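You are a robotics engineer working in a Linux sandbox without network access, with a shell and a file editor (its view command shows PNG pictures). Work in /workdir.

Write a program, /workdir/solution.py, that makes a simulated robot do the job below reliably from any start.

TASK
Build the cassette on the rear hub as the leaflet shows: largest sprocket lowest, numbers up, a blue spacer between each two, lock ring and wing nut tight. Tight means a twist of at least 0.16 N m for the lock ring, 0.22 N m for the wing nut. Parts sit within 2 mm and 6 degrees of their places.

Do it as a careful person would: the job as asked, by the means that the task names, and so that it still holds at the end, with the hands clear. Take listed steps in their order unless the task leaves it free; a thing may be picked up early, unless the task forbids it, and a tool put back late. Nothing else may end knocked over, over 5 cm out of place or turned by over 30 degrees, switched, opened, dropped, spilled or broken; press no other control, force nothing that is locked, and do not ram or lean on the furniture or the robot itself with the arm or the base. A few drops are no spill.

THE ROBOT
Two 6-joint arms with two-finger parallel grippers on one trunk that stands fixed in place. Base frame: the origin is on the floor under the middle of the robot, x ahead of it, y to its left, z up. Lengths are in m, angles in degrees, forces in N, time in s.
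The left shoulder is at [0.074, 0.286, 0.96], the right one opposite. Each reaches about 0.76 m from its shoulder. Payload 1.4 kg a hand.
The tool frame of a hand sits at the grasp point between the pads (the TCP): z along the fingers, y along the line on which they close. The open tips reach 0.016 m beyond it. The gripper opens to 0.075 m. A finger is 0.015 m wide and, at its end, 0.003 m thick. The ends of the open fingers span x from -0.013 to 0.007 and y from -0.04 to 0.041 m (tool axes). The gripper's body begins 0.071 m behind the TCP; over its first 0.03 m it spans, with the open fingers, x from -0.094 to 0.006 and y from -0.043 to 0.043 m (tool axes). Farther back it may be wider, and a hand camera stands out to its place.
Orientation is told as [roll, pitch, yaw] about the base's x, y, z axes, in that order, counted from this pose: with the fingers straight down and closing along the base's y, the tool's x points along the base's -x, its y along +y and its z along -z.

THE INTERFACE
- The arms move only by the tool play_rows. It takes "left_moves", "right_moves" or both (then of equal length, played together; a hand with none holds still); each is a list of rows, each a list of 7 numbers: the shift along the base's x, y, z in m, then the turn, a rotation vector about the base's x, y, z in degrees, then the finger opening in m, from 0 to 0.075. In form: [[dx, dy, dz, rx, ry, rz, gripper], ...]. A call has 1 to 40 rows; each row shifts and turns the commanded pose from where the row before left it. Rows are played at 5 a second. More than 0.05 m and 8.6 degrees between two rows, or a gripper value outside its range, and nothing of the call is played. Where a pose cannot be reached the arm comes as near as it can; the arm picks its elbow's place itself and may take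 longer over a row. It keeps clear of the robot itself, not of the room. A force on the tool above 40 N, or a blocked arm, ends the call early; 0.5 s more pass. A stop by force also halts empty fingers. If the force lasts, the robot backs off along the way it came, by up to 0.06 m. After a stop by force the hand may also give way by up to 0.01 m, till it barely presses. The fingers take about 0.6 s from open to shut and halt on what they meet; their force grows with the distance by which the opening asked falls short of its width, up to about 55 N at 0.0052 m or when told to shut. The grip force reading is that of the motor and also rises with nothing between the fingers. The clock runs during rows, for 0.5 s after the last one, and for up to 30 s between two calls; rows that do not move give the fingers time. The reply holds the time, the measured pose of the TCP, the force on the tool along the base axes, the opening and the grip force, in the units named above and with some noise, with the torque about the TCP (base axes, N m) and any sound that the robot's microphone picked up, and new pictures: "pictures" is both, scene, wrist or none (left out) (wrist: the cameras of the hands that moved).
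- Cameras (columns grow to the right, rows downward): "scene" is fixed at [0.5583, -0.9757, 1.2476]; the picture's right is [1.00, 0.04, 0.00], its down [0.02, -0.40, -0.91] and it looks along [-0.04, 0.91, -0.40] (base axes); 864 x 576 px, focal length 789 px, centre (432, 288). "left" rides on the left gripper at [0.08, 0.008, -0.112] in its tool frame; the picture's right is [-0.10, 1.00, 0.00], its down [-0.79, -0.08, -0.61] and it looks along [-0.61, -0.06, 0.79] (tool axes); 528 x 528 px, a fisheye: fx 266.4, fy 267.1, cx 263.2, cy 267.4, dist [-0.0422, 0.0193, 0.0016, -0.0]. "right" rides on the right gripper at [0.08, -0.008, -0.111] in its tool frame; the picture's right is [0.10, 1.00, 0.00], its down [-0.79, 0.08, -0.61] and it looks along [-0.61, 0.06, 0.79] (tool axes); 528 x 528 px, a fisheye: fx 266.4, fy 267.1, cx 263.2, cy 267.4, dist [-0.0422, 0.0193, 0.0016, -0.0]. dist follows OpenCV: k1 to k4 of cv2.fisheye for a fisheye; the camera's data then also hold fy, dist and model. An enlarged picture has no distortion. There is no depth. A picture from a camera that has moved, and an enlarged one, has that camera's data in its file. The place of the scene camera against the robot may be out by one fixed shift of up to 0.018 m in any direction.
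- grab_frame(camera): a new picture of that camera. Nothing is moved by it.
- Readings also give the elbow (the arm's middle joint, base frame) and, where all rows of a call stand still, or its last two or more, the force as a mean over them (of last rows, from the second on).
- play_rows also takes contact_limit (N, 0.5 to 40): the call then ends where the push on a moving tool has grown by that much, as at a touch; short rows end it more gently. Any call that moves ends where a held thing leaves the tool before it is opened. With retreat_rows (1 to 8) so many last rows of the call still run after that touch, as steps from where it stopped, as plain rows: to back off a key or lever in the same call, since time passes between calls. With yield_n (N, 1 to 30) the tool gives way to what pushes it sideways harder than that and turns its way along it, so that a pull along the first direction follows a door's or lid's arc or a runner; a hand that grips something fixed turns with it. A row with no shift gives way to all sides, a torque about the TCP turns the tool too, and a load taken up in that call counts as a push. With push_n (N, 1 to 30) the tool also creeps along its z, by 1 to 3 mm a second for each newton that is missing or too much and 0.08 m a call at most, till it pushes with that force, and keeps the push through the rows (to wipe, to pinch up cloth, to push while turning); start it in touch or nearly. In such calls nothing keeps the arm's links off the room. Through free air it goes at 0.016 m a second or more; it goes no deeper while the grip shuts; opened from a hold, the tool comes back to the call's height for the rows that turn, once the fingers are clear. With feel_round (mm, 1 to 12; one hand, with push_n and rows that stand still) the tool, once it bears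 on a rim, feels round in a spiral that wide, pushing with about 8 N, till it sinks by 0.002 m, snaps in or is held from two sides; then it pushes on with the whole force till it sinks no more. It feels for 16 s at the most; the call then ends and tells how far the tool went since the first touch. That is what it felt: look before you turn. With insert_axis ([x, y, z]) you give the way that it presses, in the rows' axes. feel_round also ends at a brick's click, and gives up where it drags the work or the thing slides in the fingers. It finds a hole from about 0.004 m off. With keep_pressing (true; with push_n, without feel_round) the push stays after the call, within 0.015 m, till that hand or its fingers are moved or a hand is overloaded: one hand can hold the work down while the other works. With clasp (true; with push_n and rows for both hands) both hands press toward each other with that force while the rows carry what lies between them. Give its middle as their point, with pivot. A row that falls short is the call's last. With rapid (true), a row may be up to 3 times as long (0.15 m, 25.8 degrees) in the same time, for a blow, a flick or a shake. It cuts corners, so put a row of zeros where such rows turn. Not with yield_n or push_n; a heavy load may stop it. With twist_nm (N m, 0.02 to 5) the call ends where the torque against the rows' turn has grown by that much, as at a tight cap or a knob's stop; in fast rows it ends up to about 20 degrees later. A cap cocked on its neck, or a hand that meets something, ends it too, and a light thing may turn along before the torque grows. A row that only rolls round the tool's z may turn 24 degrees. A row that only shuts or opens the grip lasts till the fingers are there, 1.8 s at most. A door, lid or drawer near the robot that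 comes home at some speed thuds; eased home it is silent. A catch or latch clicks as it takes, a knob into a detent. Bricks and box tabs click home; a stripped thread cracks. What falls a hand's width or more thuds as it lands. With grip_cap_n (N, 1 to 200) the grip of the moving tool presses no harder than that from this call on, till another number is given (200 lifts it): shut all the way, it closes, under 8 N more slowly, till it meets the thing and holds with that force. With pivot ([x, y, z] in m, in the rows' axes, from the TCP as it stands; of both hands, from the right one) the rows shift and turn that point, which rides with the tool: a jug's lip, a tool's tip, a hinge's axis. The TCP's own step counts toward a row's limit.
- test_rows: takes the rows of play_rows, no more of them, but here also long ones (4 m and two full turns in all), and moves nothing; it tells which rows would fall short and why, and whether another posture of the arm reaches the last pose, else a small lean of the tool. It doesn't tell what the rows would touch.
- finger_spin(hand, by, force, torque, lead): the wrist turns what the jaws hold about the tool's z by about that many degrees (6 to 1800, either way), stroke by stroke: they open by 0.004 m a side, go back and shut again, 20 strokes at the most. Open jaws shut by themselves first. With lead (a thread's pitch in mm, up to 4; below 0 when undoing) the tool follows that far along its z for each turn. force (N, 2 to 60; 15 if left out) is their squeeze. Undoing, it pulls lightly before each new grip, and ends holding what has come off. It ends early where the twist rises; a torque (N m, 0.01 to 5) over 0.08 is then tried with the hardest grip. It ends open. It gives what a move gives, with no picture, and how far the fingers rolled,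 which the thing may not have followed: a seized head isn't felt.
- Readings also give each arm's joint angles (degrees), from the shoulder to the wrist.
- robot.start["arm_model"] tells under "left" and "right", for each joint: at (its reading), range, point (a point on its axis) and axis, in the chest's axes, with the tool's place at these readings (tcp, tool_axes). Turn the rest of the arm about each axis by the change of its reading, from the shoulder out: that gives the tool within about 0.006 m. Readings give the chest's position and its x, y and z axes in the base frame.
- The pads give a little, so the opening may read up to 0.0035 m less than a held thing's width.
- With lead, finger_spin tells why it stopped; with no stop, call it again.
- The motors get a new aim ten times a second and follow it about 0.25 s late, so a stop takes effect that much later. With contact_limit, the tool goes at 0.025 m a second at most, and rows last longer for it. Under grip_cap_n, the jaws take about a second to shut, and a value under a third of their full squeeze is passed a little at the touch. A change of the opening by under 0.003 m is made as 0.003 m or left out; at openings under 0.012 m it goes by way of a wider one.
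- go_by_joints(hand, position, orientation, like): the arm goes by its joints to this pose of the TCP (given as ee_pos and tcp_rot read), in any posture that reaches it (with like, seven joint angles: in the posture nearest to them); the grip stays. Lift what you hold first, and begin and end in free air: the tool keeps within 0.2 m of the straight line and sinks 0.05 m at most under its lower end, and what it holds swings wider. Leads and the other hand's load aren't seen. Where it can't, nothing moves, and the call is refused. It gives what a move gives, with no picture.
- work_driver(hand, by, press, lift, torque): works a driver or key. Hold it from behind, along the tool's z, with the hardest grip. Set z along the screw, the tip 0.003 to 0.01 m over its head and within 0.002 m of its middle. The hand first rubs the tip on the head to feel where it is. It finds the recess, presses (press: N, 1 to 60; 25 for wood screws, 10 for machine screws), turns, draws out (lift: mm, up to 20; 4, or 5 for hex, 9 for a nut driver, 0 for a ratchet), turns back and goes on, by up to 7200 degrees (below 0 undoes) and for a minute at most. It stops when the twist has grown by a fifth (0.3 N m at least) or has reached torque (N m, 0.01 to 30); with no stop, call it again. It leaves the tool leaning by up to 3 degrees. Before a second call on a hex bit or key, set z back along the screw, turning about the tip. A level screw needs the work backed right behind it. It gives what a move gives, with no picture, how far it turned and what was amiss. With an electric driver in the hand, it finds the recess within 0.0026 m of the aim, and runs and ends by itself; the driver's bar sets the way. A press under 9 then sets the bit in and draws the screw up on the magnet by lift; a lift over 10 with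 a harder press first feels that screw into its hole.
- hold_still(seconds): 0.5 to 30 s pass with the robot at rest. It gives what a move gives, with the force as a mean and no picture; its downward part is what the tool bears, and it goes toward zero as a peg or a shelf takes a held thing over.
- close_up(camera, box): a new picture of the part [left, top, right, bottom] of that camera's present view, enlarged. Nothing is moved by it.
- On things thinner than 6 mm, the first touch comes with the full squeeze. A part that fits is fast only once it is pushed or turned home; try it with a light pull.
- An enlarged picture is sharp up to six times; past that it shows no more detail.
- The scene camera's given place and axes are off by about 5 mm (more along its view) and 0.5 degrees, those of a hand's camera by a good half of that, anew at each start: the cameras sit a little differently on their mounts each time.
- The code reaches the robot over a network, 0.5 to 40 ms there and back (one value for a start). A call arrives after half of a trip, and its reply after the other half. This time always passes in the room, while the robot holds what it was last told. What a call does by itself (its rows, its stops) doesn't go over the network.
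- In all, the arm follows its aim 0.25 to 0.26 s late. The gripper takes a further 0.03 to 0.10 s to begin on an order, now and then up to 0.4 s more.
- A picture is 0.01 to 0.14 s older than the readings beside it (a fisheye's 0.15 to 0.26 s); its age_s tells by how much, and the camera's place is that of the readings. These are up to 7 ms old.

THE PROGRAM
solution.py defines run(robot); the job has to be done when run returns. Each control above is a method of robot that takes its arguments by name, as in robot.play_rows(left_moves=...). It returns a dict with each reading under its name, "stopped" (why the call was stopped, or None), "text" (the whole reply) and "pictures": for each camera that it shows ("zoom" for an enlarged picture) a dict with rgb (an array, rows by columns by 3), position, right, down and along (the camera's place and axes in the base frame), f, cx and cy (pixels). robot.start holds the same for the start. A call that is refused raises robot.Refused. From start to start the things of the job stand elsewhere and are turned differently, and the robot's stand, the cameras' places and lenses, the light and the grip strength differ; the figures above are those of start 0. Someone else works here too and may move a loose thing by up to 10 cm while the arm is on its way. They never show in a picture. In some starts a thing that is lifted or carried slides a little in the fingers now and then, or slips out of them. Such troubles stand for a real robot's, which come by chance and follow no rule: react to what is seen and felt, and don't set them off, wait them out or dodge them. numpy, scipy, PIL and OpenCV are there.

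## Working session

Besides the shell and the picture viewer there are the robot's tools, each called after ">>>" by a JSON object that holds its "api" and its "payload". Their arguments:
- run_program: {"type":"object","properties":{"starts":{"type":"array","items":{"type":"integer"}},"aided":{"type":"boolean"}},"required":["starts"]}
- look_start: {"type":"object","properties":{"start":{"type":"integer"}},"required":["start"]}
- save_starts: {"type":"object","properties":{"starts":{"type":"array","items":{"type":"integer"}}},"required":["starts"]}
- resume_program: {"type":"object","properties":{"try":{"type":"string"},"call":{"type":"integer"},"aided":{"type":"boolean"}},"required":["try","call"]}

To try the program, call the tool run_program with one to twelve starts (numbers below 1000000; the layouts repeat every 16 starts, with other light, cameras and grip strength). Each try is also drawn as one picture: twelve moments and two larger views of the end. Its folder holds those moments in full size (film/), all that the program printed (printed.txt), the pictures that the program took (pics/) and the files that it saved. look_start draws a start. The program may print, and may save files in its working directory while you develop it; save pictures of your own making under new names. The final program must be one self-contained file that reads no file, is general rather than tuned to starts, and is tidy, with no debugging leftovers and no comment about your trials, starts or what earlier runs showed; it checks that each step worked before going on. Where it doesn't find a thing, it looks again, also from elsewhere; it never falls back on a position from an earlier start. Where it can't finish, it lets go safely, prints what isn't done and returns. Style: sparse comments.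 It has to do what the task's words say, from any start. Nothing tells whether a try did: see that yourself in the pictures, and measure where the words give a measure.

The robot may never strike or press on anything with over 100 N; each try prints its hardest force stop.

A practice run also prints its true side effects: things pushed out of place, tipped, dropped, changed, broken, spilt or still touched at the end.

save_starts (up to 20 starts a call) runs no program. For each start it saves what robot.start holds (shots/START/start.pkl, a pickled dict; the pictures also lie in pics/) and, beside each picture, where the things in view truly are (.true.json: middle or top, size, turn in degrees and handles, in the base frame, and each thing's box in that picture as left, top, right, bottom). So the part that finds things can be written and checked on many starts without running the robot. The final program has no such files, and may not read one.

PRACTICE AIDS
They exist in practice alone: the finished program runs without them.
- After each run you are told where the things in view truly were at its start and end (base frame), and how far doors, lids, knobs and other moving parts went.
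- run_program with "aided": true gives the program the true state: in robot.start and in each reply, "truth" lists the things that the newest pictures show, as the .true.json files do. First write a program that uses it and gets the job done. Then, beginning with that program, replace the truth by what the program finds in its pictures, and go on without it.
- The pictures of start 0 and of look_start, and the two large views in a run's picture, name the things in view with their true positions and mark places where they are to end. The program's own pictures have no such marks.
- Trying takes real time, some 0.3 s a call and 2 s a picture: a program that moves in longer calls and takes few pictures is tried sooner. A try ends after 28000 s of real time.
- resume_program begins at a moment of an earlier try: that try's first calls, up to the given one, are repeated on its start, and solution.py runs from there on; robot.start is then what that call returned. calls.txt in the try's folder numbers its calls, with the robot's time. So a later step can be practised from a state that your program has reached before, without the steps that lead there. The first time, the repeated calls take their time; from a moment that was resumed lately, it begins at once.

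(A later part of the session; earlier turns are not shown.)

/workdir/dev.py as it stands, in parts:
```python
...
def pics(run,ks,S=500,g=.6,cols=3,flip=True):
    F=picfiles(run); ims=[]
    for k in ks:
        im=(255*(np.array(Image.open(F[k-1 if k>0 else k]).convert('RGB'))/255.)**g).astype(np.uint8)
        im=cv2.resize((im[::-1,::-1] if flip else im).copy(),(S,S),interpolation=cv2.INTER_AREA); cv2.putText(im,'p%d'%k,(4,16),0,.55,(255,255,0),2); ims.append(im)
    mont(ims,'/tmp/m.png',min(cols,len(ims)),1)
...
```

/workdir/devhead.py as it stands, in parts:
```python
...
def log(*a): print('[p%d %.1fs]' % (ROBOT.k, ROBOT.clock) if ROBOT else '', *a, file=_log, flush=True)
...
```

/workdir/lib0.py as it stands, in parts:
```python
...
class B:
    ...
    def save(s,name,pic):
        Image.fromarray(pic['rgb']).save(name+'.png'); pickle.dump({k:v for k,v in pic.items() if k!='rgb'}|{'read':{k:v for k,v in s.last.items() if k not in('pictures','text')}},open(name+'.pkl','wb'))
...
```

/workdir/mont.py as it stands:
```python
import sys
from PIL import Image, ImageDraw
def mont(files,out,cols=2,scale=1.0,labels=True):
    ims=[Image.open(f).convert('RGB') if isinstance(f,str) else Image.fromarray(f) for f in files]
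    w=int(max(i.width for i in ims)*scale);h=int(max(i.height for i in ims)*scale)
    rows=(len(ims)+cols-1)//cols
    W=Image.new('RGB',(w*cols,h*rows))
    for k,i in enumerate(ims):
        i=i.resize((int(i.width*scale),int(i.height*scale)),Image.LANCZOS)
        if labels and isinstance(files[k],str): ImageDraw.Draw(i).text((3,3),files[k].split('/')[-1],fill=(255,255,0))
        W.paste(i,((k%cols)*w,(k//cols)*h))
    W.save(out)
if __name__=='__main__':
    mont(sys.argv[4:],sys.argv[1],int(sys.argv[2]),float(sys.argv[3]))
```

View /tmp/m.png

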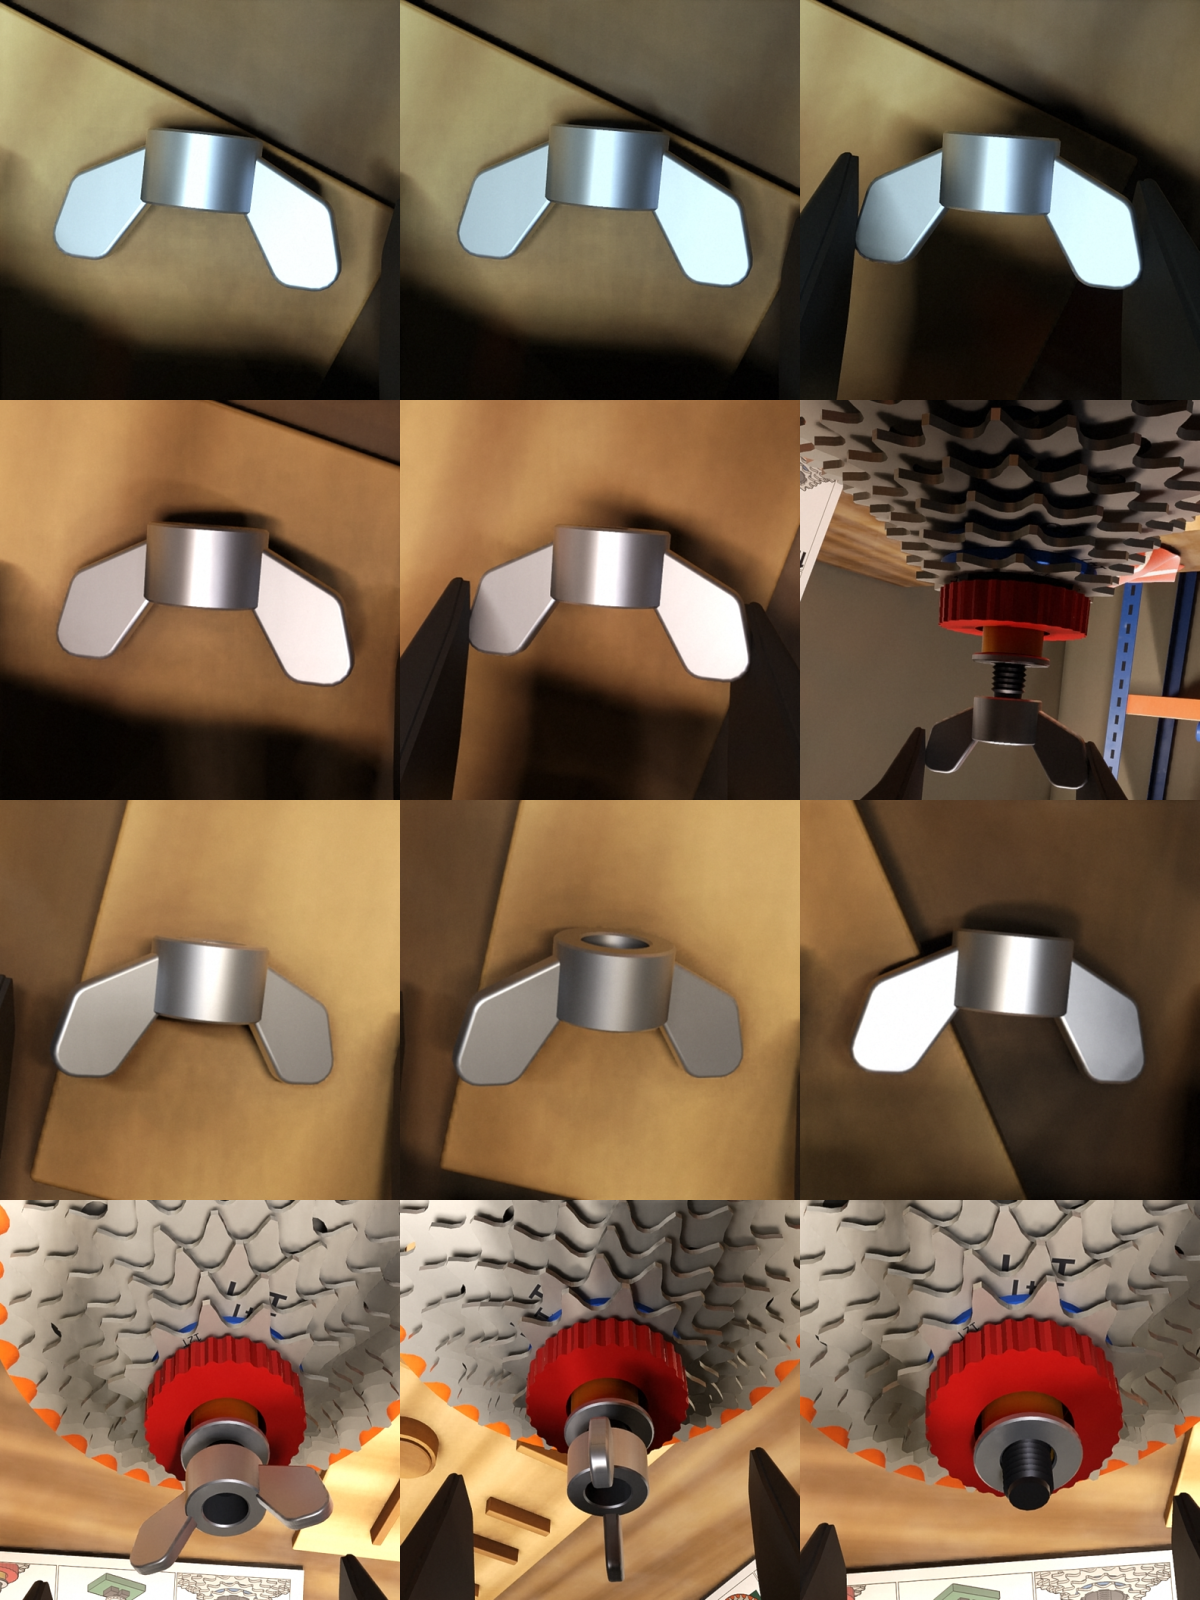

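```bash
cd /workdir && grep -n '' runs/047_start429/log.txt | sed -n '/p366 /,/p371 /p' | cut -d: -f2- | cut -c1-150; echo; awk '/CK .* p11$/{f=1} f' runs/047_start422/log.txt | grep -v '  site\|  eye' | cut -c1-150 | head -60
```

```text
[p366 2076.7s]   held 0.90 [-0.06 -0.15  0.1 ] yaw -0.2 tilt [-0.63  0.37] w 47.9 corner [-0.21  3.3   9.48]
[p366 2076.7s]   site 0.50 [0.1  0.52 0.23] yaw -0.1 tilt [0.09 0.32]
[p366 2076.7s]     at [-1.5   1.38 23.66] yaw -139.9 tilt [1.   0.31] [2.5 2.9 3. ]
[p367 2090.3s]   eye 0.77 0.47 [-0.51 -0.77 25.55] yaw -138.7 tilt [-0.3   0.65] hub [ 0.63 -0.04 -0.  ] [-1.   1.2 -1.6]
[p367 2090.3s] SEAT wing nut [ 0.16 -0.19  5.95] yaw -138.7 tilt [-0.3   0.65]
[p367 2090.3s] STROKES left 20 100.0
[p368 2096.8s]   site 0.52 [-6.3  -3.45  5.36] yaw 1.1 tilt [-1.3   0.03]
[p368 2096.8s]   thread 0.82 [ 0.06  0.02 24.37] yaw -140.2 tilt [1.81 0.29]
[p369 2103.6s]   site 0.54 [ 4.27  3.06 -3.97] yaw -1.1 tilt [0.12 0.16]
[p369 2103.6s]   thread 0.81 [ 0.28 -0.37 24.89] yaw -139.8 tilt [ 1.19 -0.21]
[p369 2106.8s]       settle 0 [-0.19 -0.33  4.39 -0.33 -0.34  0.4 ]
[p369 2108.7s]       settle 1 [ 0.51 -0.33  1.09 -0.26 -0.41  0.03]
[p369 2114.3s]   twist 29 of 29 None [-7.9  3.8 -1.7] [ 0.05 -0.12  0.13] w 18.1
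[p370 2121.2s]   site 0.51 [-4.98 -2.91  3.9 ] yaw 0.1 tilt [ 0.95 -0.18]
[p370 2121.2s]   thread 0.15 [-3.37 -0.69 23.88] yaw -151.7 tilt [-0.63  0.11]
[p370 2121.2s] TROUBLE the wing nut is not on its thread
[p371 2128.5s] FOOT 0.84 [-0.68  1.81 -0.  ] yaw 1.0 tilt [-0.03 -0.  ]

[p235 1134.8s] CK 947 p11
[p235 1134.8s] ===== 16-tooth sprocket right lean 40 yaw 120.0 slant 24
[p237 1146.1s] close 0.94 [ 2.62  0.65 -0.34] yaw -0.4 tilt [-0.02 -0.05]
[p237 1148.9s]       settle 0 [-0.24 -0.11  0.59 -0.32 -0.4   0.18]
[p238 1149.7s] close 0.93 [-2.   -0.59 -0.2 ] yaw 0.2 tilt [-0.05 -0.03]
[p238 1152.7s]   sank True [ 1.35 -1.76  0.65  0.4   0.26 -0.36]
[p238 1156.6s] TRUTH sixteen tooth sprocket [ 661. -120.  762.] -91.0
[p238 1156.6s]   w 0.0 of 68.5
[p238 1156.6s] TROUBLE the fingers missed the 16-tooth sprocket
[p238 1158.0s] TRUTH sixteen tooth sprocket [ 657. -113.  762.] -93.0
[p238 1159.5s] ===== 16-tooth sprocket right lean 40 yaw 160.0 slant 24
[p240 1167.8s] close 0.93 [-0.33  0.45 -0.01] yaw -0.0 tilt [-0.06  0.03]
[p240 1170.7s]       settle 0 [-0.31 -1.64 -0.23 -0.24  0.43  0.01]
[p240 1172.6s]       settle 1 [-1.01 -1.54 -1.63 -0.09  0.17  0.21]
[p240 1174.5s]       settle 2 [-0.11 -1.34  0.67 -0.15 -0.02 -0.09]
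[p240 1176.5s]       settle 3 [ 1.59 -0.14  2.37  0.12 -0.43 -0.06]
[p240 1178.4s]       settle 4 [ 0.89  0.16  4.47  0.03  0.02 -0.06]
[p241 1180.8s] close 0.93 [1.09 0.76 0.4 ] yaw -0.1 tilt [-0.02  0.01]
[p241 1182.8s]       settle 0 [ 1.32 -0.65  0.66 -0.14 -0.01 -0.12]
[p241 1184.8s]       settle 1 [-1.68 -1.85 -5.34 -0.12  0.3   0.01]
[p242 1186.4s] close 0.91 [-0.59 -0.37  0.54] yaw 0.1 tilt [ 0.1  -0.02]
[p242 1188.5s]       settle 0 [ 0.05 -1.05 -0.49 -0.11  0.3  -0.  ]
[p243 1189.2s] close 0.91 [ 1.05  0.37 -0.24] yaw -0.1 tilt [-0.04  0.02]
[p243 1195.2s]   sank True [ 1.52  2.51 -1.59  0.43 -1.4   0.07]
[p243 1198.9s] TRUTH sixteen tooth sprocket [ 690. -121.  754.] -98.0
[p243 1198.9s]   w 0.0 of 68.5
[p243 1198.9s] TROUBLE the fingers missed the 16-tooth sprocket
[p243 1201.8s] ===== 16-tooth sprocket right lean 52 yaw 120.0 slant 12
[p244 1206.5s] TROUBLE the 16-tooth sprocket is not where it was
[p244 1210.5s] NOT ON HUB
[p292 1255.3s] ===== 16-tooth sprocket right lean 68 yaw 120.0 slant 0
[p294 1265.8s] close 0.85 [ 2.97 -4.77 -0.4 ] yaw 0.5 tilt [0.12 0.09]
[p294 1268.5s]       settle 0 [-0.44  0.34 -1.32 -0.02 -0.02 -0.16]
[p295 1269.3s] close 0.77 [-1.28  5.23  0.41] yaw -0.7 tilt [-0.09 -0.03]
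[p295 1272.1s]       settle 0 [ 0.27  0.89  1.46 -0.08 -0.13  0.03]
[p296 1272.8s] close 0.76 [-0.45 -0.1  -0.21] yaw -0.1 tilt [-0.04  0.01]
[p296 1279.5s]   sank True [ 4.1   0.39  0.19  0.42 -1.16 -0.03]
[p296 1283.0s] TRUTH sixteen tooth sprocket [ 725. -117.  745.] -106.0
[p296 1283.0s]   w 0.0 of 68.5
[p296 1283.0s] TROUBLE the fingers missed the 16-tooth sprocket
[p296 1285.9s] ===== 16-tooth sprocket right lean 72 yaw 120.0 slant 0
[p298 1294.3s] close 0.51 [-1.24  1.36 -4.96] yaw 0.4 tilt [1.16 0.7 ]
[p298 1297.2s]       settle 0 [ 1.01 -1.65 -0.65 -0.61 -0.23 -0.31]
[p298 1299.1s]       settle 1 [ 0.81 -0.85  0.35 -0.3  -0.03 -0.31]
[p299 1299.9s] close 0.29 [-5.05  2.24 -6.89] yaw -0.3 tilt [-1.4  -0.51]
[p299 1299.9s] TROUBLE the 16-tooth sprocket has moved
[p299 1302.5s] ===== 16-tooth sprocket right lean 68 yaw 160.0 slant 0
[p301 1314.6s] close 0.52 [ 1.43  1.54 -7.32] yaw 0.1 tilt [0.05 0.45]
[p301 1315.8s] STRAYED [  19.71   22.69  -10.4   -35.98  -11.84 -139.66] clock: 1315.8
left_ee_pos: [0.4801, 0.1778, 1.0133]
left_tcp_rot: [-0.2, -20.5, -15.9]
left_wrist_force: [1.4, 0.4, 1.3]
left_wrist_torque: [0.0, -0.04, -0.02]
left_width: 0.0747
left_gripper_force: 0.1
left_joint angles: [16.2, 29.7, 0.0, 59.2, 70.6, 89.9, 0.3]
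left_elbow: [0.2049, 0.2579, 1.189]
r
[p301 1324.5s] TROUBLE the right arm is held up
[p301 1328.4s] ===== 16-tooth sprocket right lean 68 yaw 280.0 slant 0
```

```bash
cd /workdir && cat src/f_bench.py src/e_room.py
```

```text
# ---------------------------------------------------------------- the bench and what is on it

TABLE, STANDS = 0.74, 0.021
CELL, GOOD = 0.25, 0.5
CELLS = [np.array([x, y, TABLE + STANDS]) for y in (0.42, 0.17, -0.08, -0.33) for x in (0.31, 0.56)]


def post_round(points):
    middle = points.mean(0)
    return np.array([*middle[:2], np.hypot(*(points - middle)[:, :2].T).max(), points[:, 2].min(), points[:, 2].max()])


class Bench:
    """post: the pose, by its readings, from which the left hand's camera watches the hub.

    give: how much slimmer than their parts the stands are taken to be.
    """

    def __init__(self, robot):
        self.arms = {name: Arm(robot, name) for name in HANDS}
        self.parts, self.built, self.stands, self.loose = all_parts(), [], [], []
        self.hub = self.post = self.hub_by_readings = None
        self.sites, self.give = {}, 0.0

    @property
    def table(self):
        return TABLE if self.hub is None else self.hub.p[2] - HUB_HEIGHT

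    @property
    def to_do(self):
        return self.parts[len(self.built):]

    def stack(self):
        """The hub with what is on it."""
        bodies = [Placed(body, part.place) for part in self.built[-4:] for body in part.shape.bodies]
        lowest = [Placed(part.shape.bodies[0], part.place) for part in self.built[:-4][:1]]
        return Shape([*AXLE, *FREEHUB, *bodies, *([] if lowest else FLANGE)], BARREL + lowest)

    def room(self, arm, without=None, alone=False):
        """What is in an arm's way; a part that it is to take is not, nor what that lies on."""
        balls = np.zeros((0, 4)) if alone else balls_of(self.arms[OTHER[arm.name]])
        if self.hub is None:
            return Room(TABLE + HUB_HEIGHT + AXLE_TOP + 0.01, [], balls)
        posts = self.stands + [post_round(part.pose @ part.hull) for part in self.to_do if part.pose is not None]
        if without is not None:
            at, reach = (without.pose @ without.middle)[:2], without.radius * without.disturbed
            posts = [post for post in posts if norm(post[:2] - at) > post[2] + reach]
        posts = [post - [0, 0, min(self.give, 0.7 * post[2]), 0, 0] for post in posts]
        posts += [post_round(self.hub @ part.place @ part.hull) for part in self.built] + [*map(post_round, self.loose)]
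        posts += [np.r_[(self.hub @ np.r_[post[:2], 0])[:2], post[2], post[3:] + self.hub.p[2]] for post in HUB_POSTS]
        return Room(self.table, posts, balls)

    def go(self, arm, goal):
        """Moves through free air; the other arm makes way if it has to."""
        for _ in range(2):
            arm.rest_aim()
            way = self.room(arm).route(arm, goal)
            if way is None:
                self.park(self.arms[OTHER[arm.name]])
                way = self.room(arm).route(arm, goal) or self.room(arm).route(arm, goal, 0.008)
            if way is None:
                raise Failed(f"the {arm.name} arm has no clear way")
            arm.follow(way)
            if not arm.strayed(0.02, 5):
                return
            log('STRAYED go', step(arm.read, arm.aim) * [1000, 1000, 1000, 1, 1, 1], arm.text[:300])

    def park(self, arm):
        bearing = 35 * SIDE[arm.name]
        goal = Pose(arm.base + 0.28 * heading(bearing) + 0.08 * Z, attitude(bearing, 15))
        arm.rest_aim()
        way = self.room(arm).route(arm, goal) or self.room(arm).route(arm, goal, 0.005)
        if way is None:
            raise Failed(f"the {arm.name} arm cannot make way")
        arm.follow(way)

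    def look_down_on(self, point, again=0):
        arm = min(self.arms.values(), key=lambda arm: norm(point - arm.base))
        room = self.room(arm, alone=True)
        for pose in lookouts(arm, point, [0.38], range(70 - 10 * again, 30, -5), [(0, 25, -25)[again % 3]], [12]):
            spare, gap = room.fits(arm, pose, OPEN)
            if spare > 6 and gap > 0.025:
                self.go(arm, pose)
                return arm
        return None

    def taken(self, part, pose):
        """Whether another part is known to lie there; one that has fallen may lie on another."""
        return any(norm((other.pose @ other.middle - pose @ part.middle)[:2]) <
                   (part.radius * (other.name == part.name) if part.disturbed else other.radius + part.radius / 2 + 5 * MM)
                   for other in self.to_do if other.pose is not None)

    def scan(self, cell, wanted, again):
        """Looks over a cell for the wanted parts; gives the places where the hub may stand."""
        arm = self.look_down_on(cell, again)
        if arm is None:
            return []
        if arm.mount_score < 0.55:
            arm.calibrate()
        kinds, spots, feet, seen = [part.name for part in self.parts], [], [], []
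        for dx, dy in itertools.product((-CELL / 4, CELL / 4), repeat=2):
            point = np.array([cell[0] + dx, cell[1] + dy, self.table])
            view = overhead(arm.close_up(point + 0.02 * Z + 0.125 * RING, 0), point + 0.015 * Z, 0.15)
            if self.built and self.post is None:
                guard = self.built[0]
                feet += [(0.03 * (1 - match), guesses[0].shifted(-guard.seat * Z))
                         for match, guesses in guard.spots(view, point + (HUB_HEIGHT + guard.seat) * Z, 1)]
            feet += green_feet(view, point + 0.015 * Z)
            for part in {part.name: part for part in wanted}.values():
                stand = min(part.stand, 0.013) if part.disturbed else part.stand
                spots += [(*spot, part) for spot in part.spots(view, point + stand * Z, kinds.count(part.name))]
        missed, read, pose = [], arm.read, arm.pose
        for _, guesses, kind in sorted(spots, key=lambda spot: -spot[0]):
            part, at = next((p for p in wanted if p.name == kind.name and p.pose is None), None), guesses[0] @ kind.middle
            if part is None or self.taken(part, guesses[0]) or any(k is kind and norm(p - at) < 0.015 for k, p in missed):
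                continue
            view = arm.close_up(at, part.shape.radius + 0.018)
            fit = part.find([view], guesses, 0.018, 12 if part.disturbed else 3, [arm.blind()])
            if fit.score > GOOD and part.stands_out(view, fit.pose):
                part.pose = fit.pose
                seen.append((part, arm.pose.inv @ fit.pose))
            else:
                missed.append((kind, at))
        for part, held in seen:
            if part.height < 5 * MM and part.pose.tilt < 6 and not part.disturbed:
                arm.learn_tilt(arm.pose @ held, 0.04 / part.radius)
        for part, held in seen:
            part.pose = arm.pose @ held
        return [(misfit, arm.corrected(read) @ pose.inv @ foot) for misfit, foot in feet]

    def survey(self, parts, near=None):
        """Looks for these parts, and for the hub if it is lost, going over the bench up to three times."""
        for again in range(3):
            feet = []
            for part in parts:
                part.disturbed |= again == 2 and part.pose is None
            for cell in CELLS if near is None else sorted(CELLS, key=lambda cell: norm(cell - near)):
                wanted = [part for part in parts if part.pose is None]
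                if wanted or self.post is None and not any(misfit < 0.012 for misfit, _ in feet):
                    feet += self.scan(cell, wanted, again)
            for _, guess in sorted(feet, key=lambda foot: foot[0])[:4]:
                if self.post is None:
                    self.find_hub(guess)
            if self.post is not None and all(part.pose is not None for part in parts):
                break
        self.line_up()
        if self.post is None or parts and parts[0].pose is None:
            raise Stuck("cannot find the " + ("hub" if self.post is None else parts[0].name))

    def line_up(self):
        """The sprockets lie in line with their rails; the 16-tooth one, which repeats in no turn, tells how."""
        railed = [part for part in self.to_do if isinstance(part, Sprocket) and part.railed and part.pose is not None]
        for part in railed:
            part.pose = part.nearest(part.pose, railed[-1].pose)

    def choose_post(self, point):
        """A pose from which the left camera sees all of a hub whose top is at this point."""
        eye = self.arms["left"]
        room = self.room(eye, alone=True)
        for pose in lookouts(eye, point - 0.04 * Z, (0.3, 0.34, 0.38), (45, 40, 35), (-20, 0, 25), [12]):
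            spare, gap = room.fits(eye, pose, OPEN)
            if spare > 6 and gap > 0.015:
                return pose
        return None

    def hub_views(self, hub):
        eye = self.arms["left"]
        return [eye.close_up(hub @ np.array([[0, 0, AXLE_TOP], [0, 0, -0.045]]), 0.03),
                eye.close_up(hub @ (0.08 * RING + FOOT.high * Z), 0.01)]

    def foot(self):
        return Shape([FOOT], self.stack().solids)

    def find_hub(self, guess):
        eye, post = self.arms["left"], self.choose_post(guess.p)
        if post is None:
            return
        if eye.opening < 0.06:
            eye.grip(OPEN)
        self.go(eye, post)
        views, blind, first = self.hub_views(guess), [eye.blind()], self.hub is None
        turns = [guess.yaw + quarter + turn for quarter in (0, 90) for turn in range(-9, 10, 3)]
        turns = turns if first else [self.hub.yaw + turn for turn in range(-45, 46, 3)]
        foot = locate(views[1:], self.foot(), [flat(guess.p, turn) for turn in turns], 0.03, (1, 1, 3), blind, tries=5).pose
        whole = Shape([*self.stack().bodies, *LOWER], self.stack().solids[len(self.stack().bodies):])
        fits = [locate(views, whole, [foot @ flat(0 * Z, a)], 0.008, (3, 3, 2), blind) for a in (0, 180)[:1 + first]]
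        fit = max(fits, key=lambda fit: fit.score + 2 * agreement(views[0], RIBS, fit.pose, blind))
        log('HUB', '%.2f' % fit.score, brief(fit.pose))
        if fit.score > (0.4 if first else 0.3) and fit.pose.tilt < 10:
            self.post, self.hub_by_readings = eye.aim, eye.read @ eye.pose.inv @ fit.pose
            self.hub, self.sites = eye.learn_tilt(fit.pose, 0.3), {}

    def watch(self):
        """Brings the left camera to its post; gives the hub's pose from there."""
        eye = self.arms["left"]
        if eye.opening < 0.06:
            eye.grip(OPEN)
        if norm(eye.aim.p - self.post.p) > MM:
            self.go(eye, eye.corrected(self.post))
        eye.rest()
        return eye.pose @ eye.read.inv @ self.hub_by_readings

    def check_hub(self):
        """Finds the hub anew if it no longer stands where it stood."""
        if self.post is not None:
            hub, eye = self.watch(), self.arms["left"]
            view = eye.close_up(hub @ (0.08 * RING + FOOT.high * Z), 0.01)
            fit = locate([view], self.foot(), [hub], 6 * MM, (0.1, 0.1, 2), [eye.blind()], rise=0.002 * MM)
            log('FOOT', '%.2f' % fit.score, brief(hub.inv @ fit.pose))
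            if fit.score > 0.4 and norm(fit.pose.p - hub.p) < 4 * MM and abs((hub.inv @ fit.pose).yaw) < 1.5:
                return
        self.post = None
        self.find_hub(self.hub)
        if self.post is None:
            self.survey([], self.hub.p)


# ---------------------------------------------------------------- keeping clear

PLATFORM_FRONT, PLATFORM_TOP = 0.165, 0.89
BOWS = (0, 0), (8, 0), (8, 8), (16, 0), (16, 16), (28, 10), (28, 28), (45, 20), (45, 45)


def arm_balls(base, q, opening, load=np.zeros((0, 3))):
    """Rows of x, y, z and radius that stand for the hand, its load and the arm's links."""
    pose, (_, elbow, bend, wrist) = forward(base, q)
    points = pose @ np.vstack([hand_points(opening), load])
    drum = wrist + 0.06 * np.cross(unit(wrist - bend), heading(q[0] + 90))
    links = np.vstack([np.linspace(elbow, bend, 7), wrist, drum])
    return np.vstack([np.c_[points, np.zeros(len(points))], np.c_[links, np.full(len(links), 0.042)]])


def balls_of(arm):
    return arm_balls(arm.base, arm.joints(arm.pose), arm.width, arm.load)


class Room:
    """What an arm must not meet: the table, the robot's platform, upright posts and balls."""

    def __init__(self, table, posts, balls):
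        self.table, self.posts, self.balls = table, np.reshape(posts, (-1, 5)), balls

    def gap(self, balls):
        p, r = balls[:, :3], balls[:, 3]
        gap = np.minimum(p[:, 2] - self.table, np.maximum(p[:, 0] - PLATFORM_FRONT, p[:, 2] - PLATFORM_TOP))
        if len(self.posts):
            radius, low, high = self.posts[:, 2:].T
            out = cdist(p[:, :2], self.posts[:, :2]) - radius
            gap = np.minimum(gap, np.maximum(out, np.maximum(low - p[:, 2:], p[:, 2:] - high)).min(1))
        if len(self.balls):
            gap = np.minimum(gap, (cdist(p, self.balls[:, :3]) - self.balls[:, 3]).min(1) - 0.015)
        return (gap - r).min()

    def fits(self, arm, pose, opening):
        """Degrees that the joints have to spare at a pose, and the gap left there."""
        q, spare = arm.reach(pose)
        return spare, self.gap(arm_balls(arm.base, q, opening, arm.load)) if spare > 0 else -1.0

    def route(self, arm, goal, margin=0.025):
        """A clear way to the goal, or None."""
        start, goal = arm.target, arm.reachable(goal)
        gaps = [self.gap(arm_balls(arm.base, arm.joints(end), arm.width, arm.load)) for end in (start, goal)]
        for way in ways(arm, start, goal) if gaps[1] >= 0 else ():
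            poses = [forward(arm.base, q)[0] for q in way]
            needs = (min(margin, gaps[0] + 0.15 * norm(pose.p - start.p) - 0.003,
                         gaps[1] + 0.15 * norm(pose.p - goal.p) - 0.003) for pose in poses)
            if all(self.gap(arm_balls(arm.base, q, arm.width, arm.load)) > need for q, need in zip(way, needs)):
                return poses
        return None


def ways(arm, start, goal):
    """Ways by the joints, ever more bowed up and back, and upright at the lower end."""
    for (lift, fold), rise in itertools.product(BOWS, (0, 0.06, 0.12)):
        top = min(start.p[2], goal.p[2]) + rise
        up, down = ([arm.reach(end.shifted(Z * h)) for h in np.arange(0, max(top - end.p[2], 0) + MM, 0.015)]
                    for end in (start, goal))
        if all(spare > 2 for _, spare in up[1:] + down[1:]):
            a, b = up[-1][0], down[-1][0]
            t = np.linspace(0, 1, 3 + int(abs(b - a).max() + 2 * lift) // 4)[1:-1, None]
            bow = (1 - abs(2 * t - 1) ** 3) * [0, -lift - fold / 2, fold, lift - fold / 2, 0, 0]
            across = np.clip(a + t * (b - a) + bow, np.minimum(LOW + arm.offset + 3, b), np.maximum(HIGH + arm.offset - 3, b))
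            yield [q for q, _ in up[1:]] + list(across) + [q for q, _ in down[::-1]]


def lookouts(arm, point, distances, elevations, turns, dips, rolls=(0,)):
    """Poses from which the camera sees a point; dip is how far off the fingers' direction."""
    bearing = azimuth(point - arm.base)
    for distance, elevation, turn, dip, roll in itertools.product(distances, elevations, turns, dips, rolls):
        ray = heading(bearing + turn) * cos(elevation) - Z * sin(elevation)
        R = rot(ray * roll) @ attitude(bearing + turn, 90 - elevation - dip)
        yield Pose(point - distance * ray - R @ arm.mount.p, R)
```

```bash
cd /workdir && cat > picks.py <<'E'
import sys,glob,re
name=sys.argv[1]
for f in sorted(sum((glob.glob('runs/%s_*/log.txt'%r) for r in sys.argv[2:]),[])):
    L=open(f).read().split('\n')
    for i,l in enumerate(L):
        if '===== '+name in l:
            out=[f.split('/')[1][:3]+'_'+f.split('start')[1].split('/')[0],l.split()[0][1:],' '.join(l.split(name)[1].split()[:3:2])]
            for m in L[i+1:i+60]:
                if '=====' in m: break
                if 'sank' in m: out.append(re.sub(r'\s+',' ',m.split('sank')[1])[:26])
                if '  w ' in m and ' of ' in m: out.append('w'+m.split(' w ')[1].split()[0])
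                if 'TROUBLE' in m: out.append(m.split('TROUBLE')[1][:25]); break
                if ' held ' in m: out.append(re.sub(r'\s+',' ',m.split('held')[1])); break
            print(*out)
E
python3 picks.py '16-tooth sprocket' 044 045 046 047 | cut -c1-170
```

```text
045_338 p226 left 48  True [ 0.15 0.43 0.2 0.09 w66.7  0.88 [-1.45 0.43 0.68] yaw -0.0 tilt [-0.09 0.16] w 66.7 corner [ 1.09 0.21 -3.46]
045_341 p240 right 48  True [-2.04 0.77 -1.46 -0 w66.9  0.80 [-2.22 -1.25 -0.12] yaw 0.3 tilt [-0.01 -0.13] w 66.9 corner [ 1.4 -0.54 -4.42]
045_344 p214 right 48  True [-0.25 -0.22 -2.6 -0 w66.9  0.89 [-0.54 -1.06 -0.93] yaw -0.0 tilt [-0.21 -0.08] w 66.9 corner [ 0.62 1.2 -4.67]
045_345 p216 right 48  True [-0.19 -0.64 -1.01 - w66.6  0.85 [-0.69 0.37 0.85] yaw -0.1 tilt [-0.13 0.18] w 66.6 corner [ 1.25 -0.24 -4.9 ]
047_416 p219 right 44  True [-1.13 1.19 0.45 -0. w66.8  0.91 [1.51 0.06 0.66] yaw -0.1 tilt [0.17 0.07] w 66.8 corner [-1. -1.9 -4.14]
047_417 p222 right 48  True [ 0.44 -2.19 0.85 -0 w66.9  0.89 [-0.04 -0.11 0.48] yaw 0.1 tilt [ 0.15 -0.09] w 66.9 corner [ 0.98 0.61 -2.85]
047_419 p214 right 52  True [-2.07 0.56 -1.27 -0 w66.7  0.84 [0.29 0.32 0.16] yaw 0.0 tilt [0.03 0.07] w 66.7 corner [ 1.44 -0.56 -4.22]
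047_421 p212 right 48  True [-0.06 0.51 -0.01 -0 w66.8  0.83 [-1.3 -0.81 0.42] yaw 0.2 tilt [ 0.12 -0.16] w 66.8 corner [ 0.76 1. -3.51]
047_422 p235 right 40  True [ 1.35 -1.76 0.65 0. w0.0  the fingers missed the 1
047_422 p238 right 40  True [ 1.52 2.51 -1.59 0. w0.0  the fingers missed the 1
047_422 p243 right 52  the 16-tooth sprocket is
047_422 p292 right 68  True [ 4.1 0.39 0.19 0.42 w0.0  the fingers missed the 1
047_422 p296 right 72  the 16-tooth sprocket ha
047_422 p299 right 68  the right arm is held up
047_422 p301 right 68  the 16-tooth sprocket ha
047_422 p303 right 72  the 16-tooth sprocket ha
047_422 p305 right 76  the right arm is held up
047_422 p307 right 72  the right arm is held up
047_422 p309 right 76  the 16-tooth sprocket ha
047_422 p311 right 76  the 16-tooth sprocket ha
047_423 p213 right 40  True [-0.18 -0.16 -1.21 0 w66.6  0.87 [-0.75 -0.19 0.14] yaw -0.1 tilt [ 0.12 -0.13] w 66.6 corner [ 1.62 -1.33 -4.93]
047_427 p235 right 48  True [-1.09 0.99 -0.62 -0 w66.8  0.86 [-2.23 -0.74 0.25] yaw -0.0 tilt [0.01 0.14] w 66.8 corner [ 1.18 -0.03 -3.91]
047_429 p227 right 40  True [-1.01 1.39 0.75 -0. w66.8  0.90 [-0.83 -0.33 0.07] yaw 0.0 tilt [0.09 0.1 ] w 66.8 corner [ 1.52 -0.9 -2.72]
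```

```bash
cd /workdir && cat > /tmp/f.py <<'E'
from dev import *
pics('runs/047_start422',[236,238,239,243,296,297],S=450,flip=False)
E
python3 - < /tmp/f.py
```

```text
(no output)
```

View /tmp/m.png

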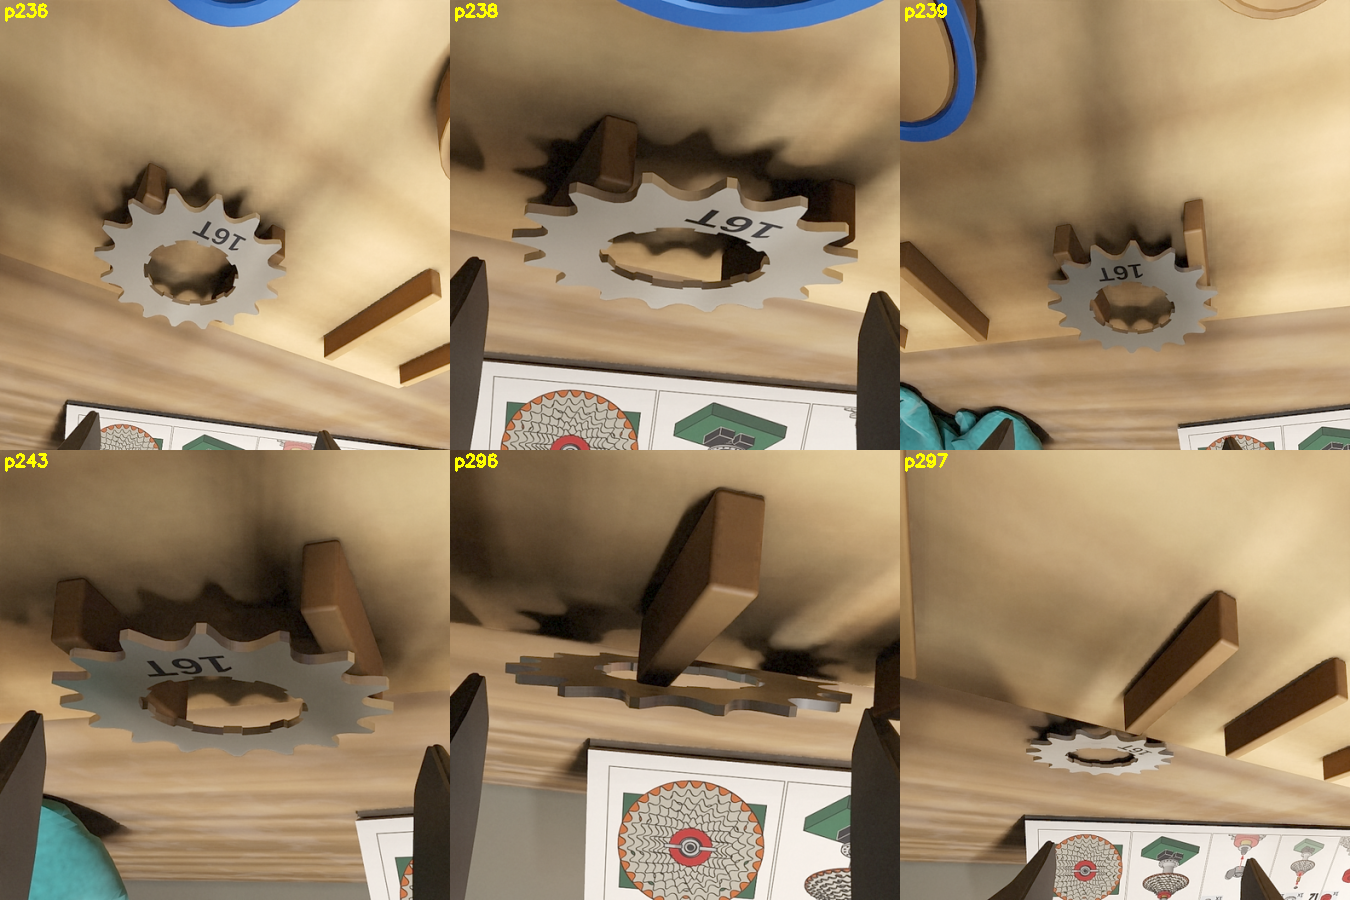

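```bash
cd /workdir && ls runs/047_start416/film; python3 - <<'E'
from PIL import Image
import glob
ims=[]
for s in (416,421,429):
    im=Image.open(f'/workdir/runs/047_start{s}/film.png'); print(im.size)
    w,h=im.size; ims.append(im.crop((0,int(h*0.58),w,h)))
W=ims[0].size[0]; H=ims[0].size[1]
o=Image.new('RGB',(W,3*H))
for i,m in enumerate(ims): o.paste(m,(0,i*H))
o.save('/tmp/m.png'); print(o.size)
E
```

```text
00_0s.png
01_64s.png
02_111s.png
03_226s.png
04_360s.png
05_613s.png
06_758s.png
07_1037s.png
08_1275s.png
09_1752s.png
10_2044s.png
11_2373s.png
(1280, 1000)
(1280, 1000)
(1280, 1000)
(1280, 1260)
```

View /tmp/m.png

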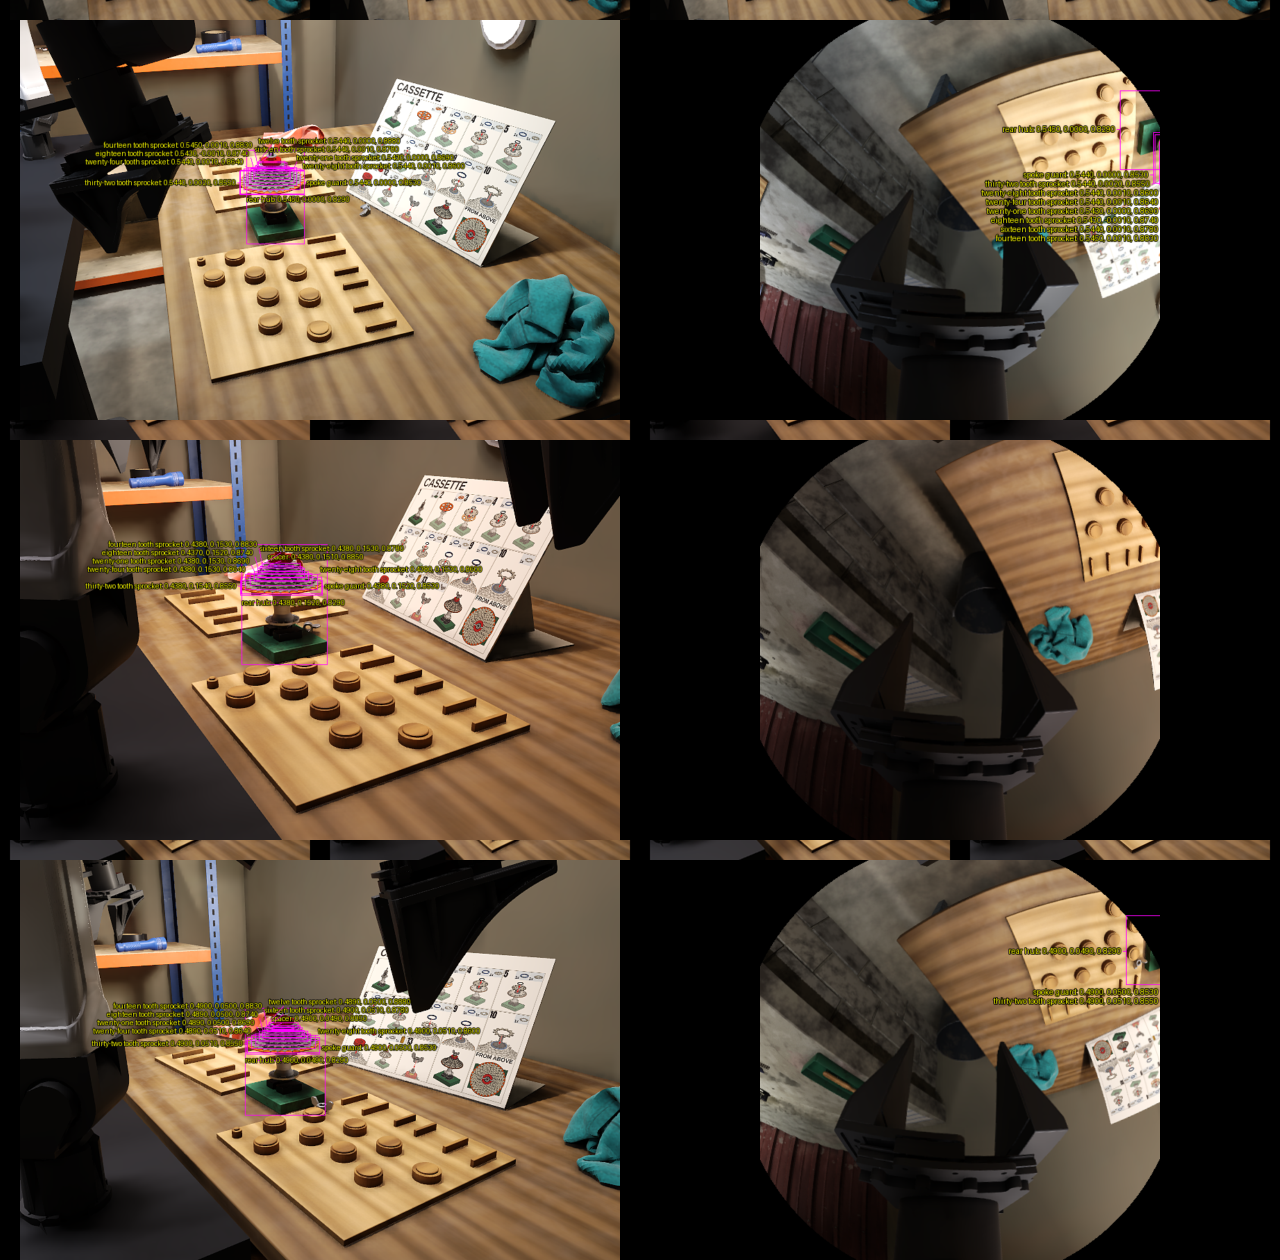

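```bash
cd /workdir && for r in 045_start338 045_start345 047_start417 047_start419 047_start427; do echo "## $r"; awk '/SEAT wing nut/{f=1} f' runs/$r/log.txt | grep 'STROKES\|thread\|twist\|site' | grep -v STOPPED | head -11 | sed 's/yaw//;s/tilt//;s/  */ /g' | cut -c1-110; done
```

```text
## 045_start338
[p315 1854.9s] STROKES left 10 190.0
[p316 1862.1s] site 0.60 [ 0.26 -3.11 0.83] -0.5 [ 0.1 -0.34]
[p316 1862.1s] thread 0.72 [ 0.06 0.14 24.94] 170.0 [-1.43 0.3 ]
[p317 1866.0s] site 0.59 [-0.37 0.33 0.22] 0.1 [-0.25 -0.24]
[p317 1866.0s] thread 0.76 [ 0.07 0.13 24.9 ] 170.0 [-1.04 0.37]
[p319 1874.8s] STROKES left 10 190.0
[p320 1882.5s] site 0.59 [ 0.56 -0.35 0.06] -0.3 [ 0.63 -0.17]
[p320 1882.5s] thread 0.71 [ 0.09 0.33 24.59] 170.1 [-1.87 0.3 ]
[p321 1886.5s] site 0.58 [0.12 0.49 0.1 ] -0.1 [-0.08 -0.12]
[p321 1886.5s] thread 0.74 [ 0.14 0.39 24.78] 170.3 [-1.32 0.57]
[p321 1901.5s] twist 187 of 187 None [ 3.7 -0.9 1.9] [-0.09 0.07 0.1 ] w 18.0
## 045_start345
[p334 2080.7s] STROKES left 15 140.0
[p335 2088.2s] site 0.57 [-3.31 -0.59 0.07] -0.4 [0. 0.05]
[p335 2088.2s] thread 0.87 [ 0.08 0.08 25.05] -139.1 [0.37 0.45]
[p336 2092.3s] site 0.53 [-1.1 1.32 -0.21] 0.3 [0.02 0.21]
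[p336 2092.3s] thread 0.84 [-0.08 -0.06 25.03] -139.0 [0.39 0.34]
[p336 2105.4s] twist 136 of 136 None [-11.1 4.1 -0.6] [0.04 0.07 0.1 ] w 48.2
[p337 2111.6s] site 0.52 [ 3.08 -0.83 0.28] 0.2 [-0.12 0.24]
[p337 2111.6s] thread 0.80 [-0.2 0.04 24.4 ] 85.2 [-0.03 -0.15]
[p337 2121.7s] twist 90 of 91 None [-8.6 3.7 0.1] [ 0. -0.15 0.09] w 18.0
[p338 2127.7s] site 0.51 [-0.4 -0.2 0.65] 0.3 [-0.15 0.5 ]
[p338 2127.7s] thread 0.86 [-0.4 0.07 23.9 ] -4.5 [-0. -0.76]
## 047_start417
[p342 2090.2s] site 0.44 [ 1.75 -4.38 -1.64] -0.3 [-0.43 0.08]
[p343 2093.6s] site 0.41 [-0.93 -0.14 -0.29] 0.0 [-0.19 -0.08]
[p344 2106.7s] site 0.37 [ 0.56 -1.27 -0.34] 0.1 [0.24 0.06]
[p345 2122.6s] STROKES left 35 100.0
[p346 2128.7s] site 0.47 [-1.54 -4.61 1.05] 0.7 [-1.45 0.38]
[p346 2128.7s] thread 0.86 [ 0.43 0.12 24.3 ] 35.3 [ 0.73 -0.13]
[p347 2135.7s] site 0.40 [-0.98 3.61 -0.19] -0.5 [ 0.38 -0.08]
[p347 2135.7s] thread 0.71 [ 0.43 -0.64 24.92] 34.6 [ 0.75 -0.25]
[p347 2147.9s] twist 24 of 24 None [-2.9 -0.4 0.2] [ 0.03 -0.07 0.09] w 18.2
[p348 2154.7s] site 0.46 [ 0.91 -3.54 0.3 ] 0.3 [-0.18 0.03]
[p348 2154.7s] thread 0.86 [ 0.15 0.02 24.35] 13.7 [ 0.53 -0.08]
## 047_start419
[p306 1742.4s] STROKES left 10 190.0
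[p307 1750.4s] site 0.40 [-0.94 0.28 0.48] -0.8 [ 1.25 -0.26]
[p307 1750.4s] thread 0.68 [ 0.1 0.29 24.03] 158.5 [-1.48 0.86]
[p308 1754.3s] site 0.42 [ 0.21 0.37 -0.08] -0.3 [ 0.1 -0.12]
[p308 1754.3s] thread 0.66 [ 0.14 0.3 24.38] 158.4 [-1.32 0.54]
[p308 1768.0s] twist 183 of 183 None [-7.5 2.8 0.7] [0.01 0.09 0.07] w 18.2
[p309 1778.2s] site 0.42 [-1.4 0.4 0.12] 0.1 [0.22 0.05]
[p309 1778.2s] thread 0.75 [ 0.13 0.24 23.97] -21.0 [-1.88 0.77]
[p309 1796.4s] twist 180 of 180 None [ 8.7 -4. 2.2] [0.05 0.15 0.1 ] w 18.2
[p310 1806.0s] site 0.41 [ 0.05 -0.12 -0.06] -0.1 [-0.02 -0.24]
[p310 1806.0s] thread 0.72 [ 0.13 0.28 23.36] 161.1 [-1.67 0.85]
## 047_start427
[p337 1889.7s] STROKES left 15 140.0
[p338 1897.2s] site 0.54 [-1.3 -0.52 0.25] -0.0 [ 0.04 -0.41]
[p338 1897.2s] thread 0.92 [ 0.03 0.03 24.82] 39.8 [-0.04 0.74]
[p339 1901.0s] site 0.52 [-0.91 0.6 0.32] 0.2 [0.16 0.22]
[p339 1901.0s] thread 0.87 [ 0.03 0.02 24.99] 39.4 [0.13 0.43]
[p339 1911.0s] twist 135 of 135 None [ 5.6 -3. 2.2] [ 0.01 -0.08 0.11] w 48.1
[p340 1917.7s] site 0.52 [ 2.17 -0.25 -0.34] -0.2 [-0.15 0.01]
[p340 1917.7s] thread 0.79 [-0.02 0. 24.53] -95.3 [-0.08 0.16]
[p340 1929.6s] twist 90 of 90 None [-6.8 2.1 -0.2] [ 0.04 -0.06 0.12] w 18.2
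[p341 1936.0s] site 0.48 [-0.67 0.13 0.28] 0.0 [-0.05 -0.01]
[p341 1936.0s] thread 0.82 [ 0.04 -0.01 24.28] 175.9 [ 0.51 -0.09]
```

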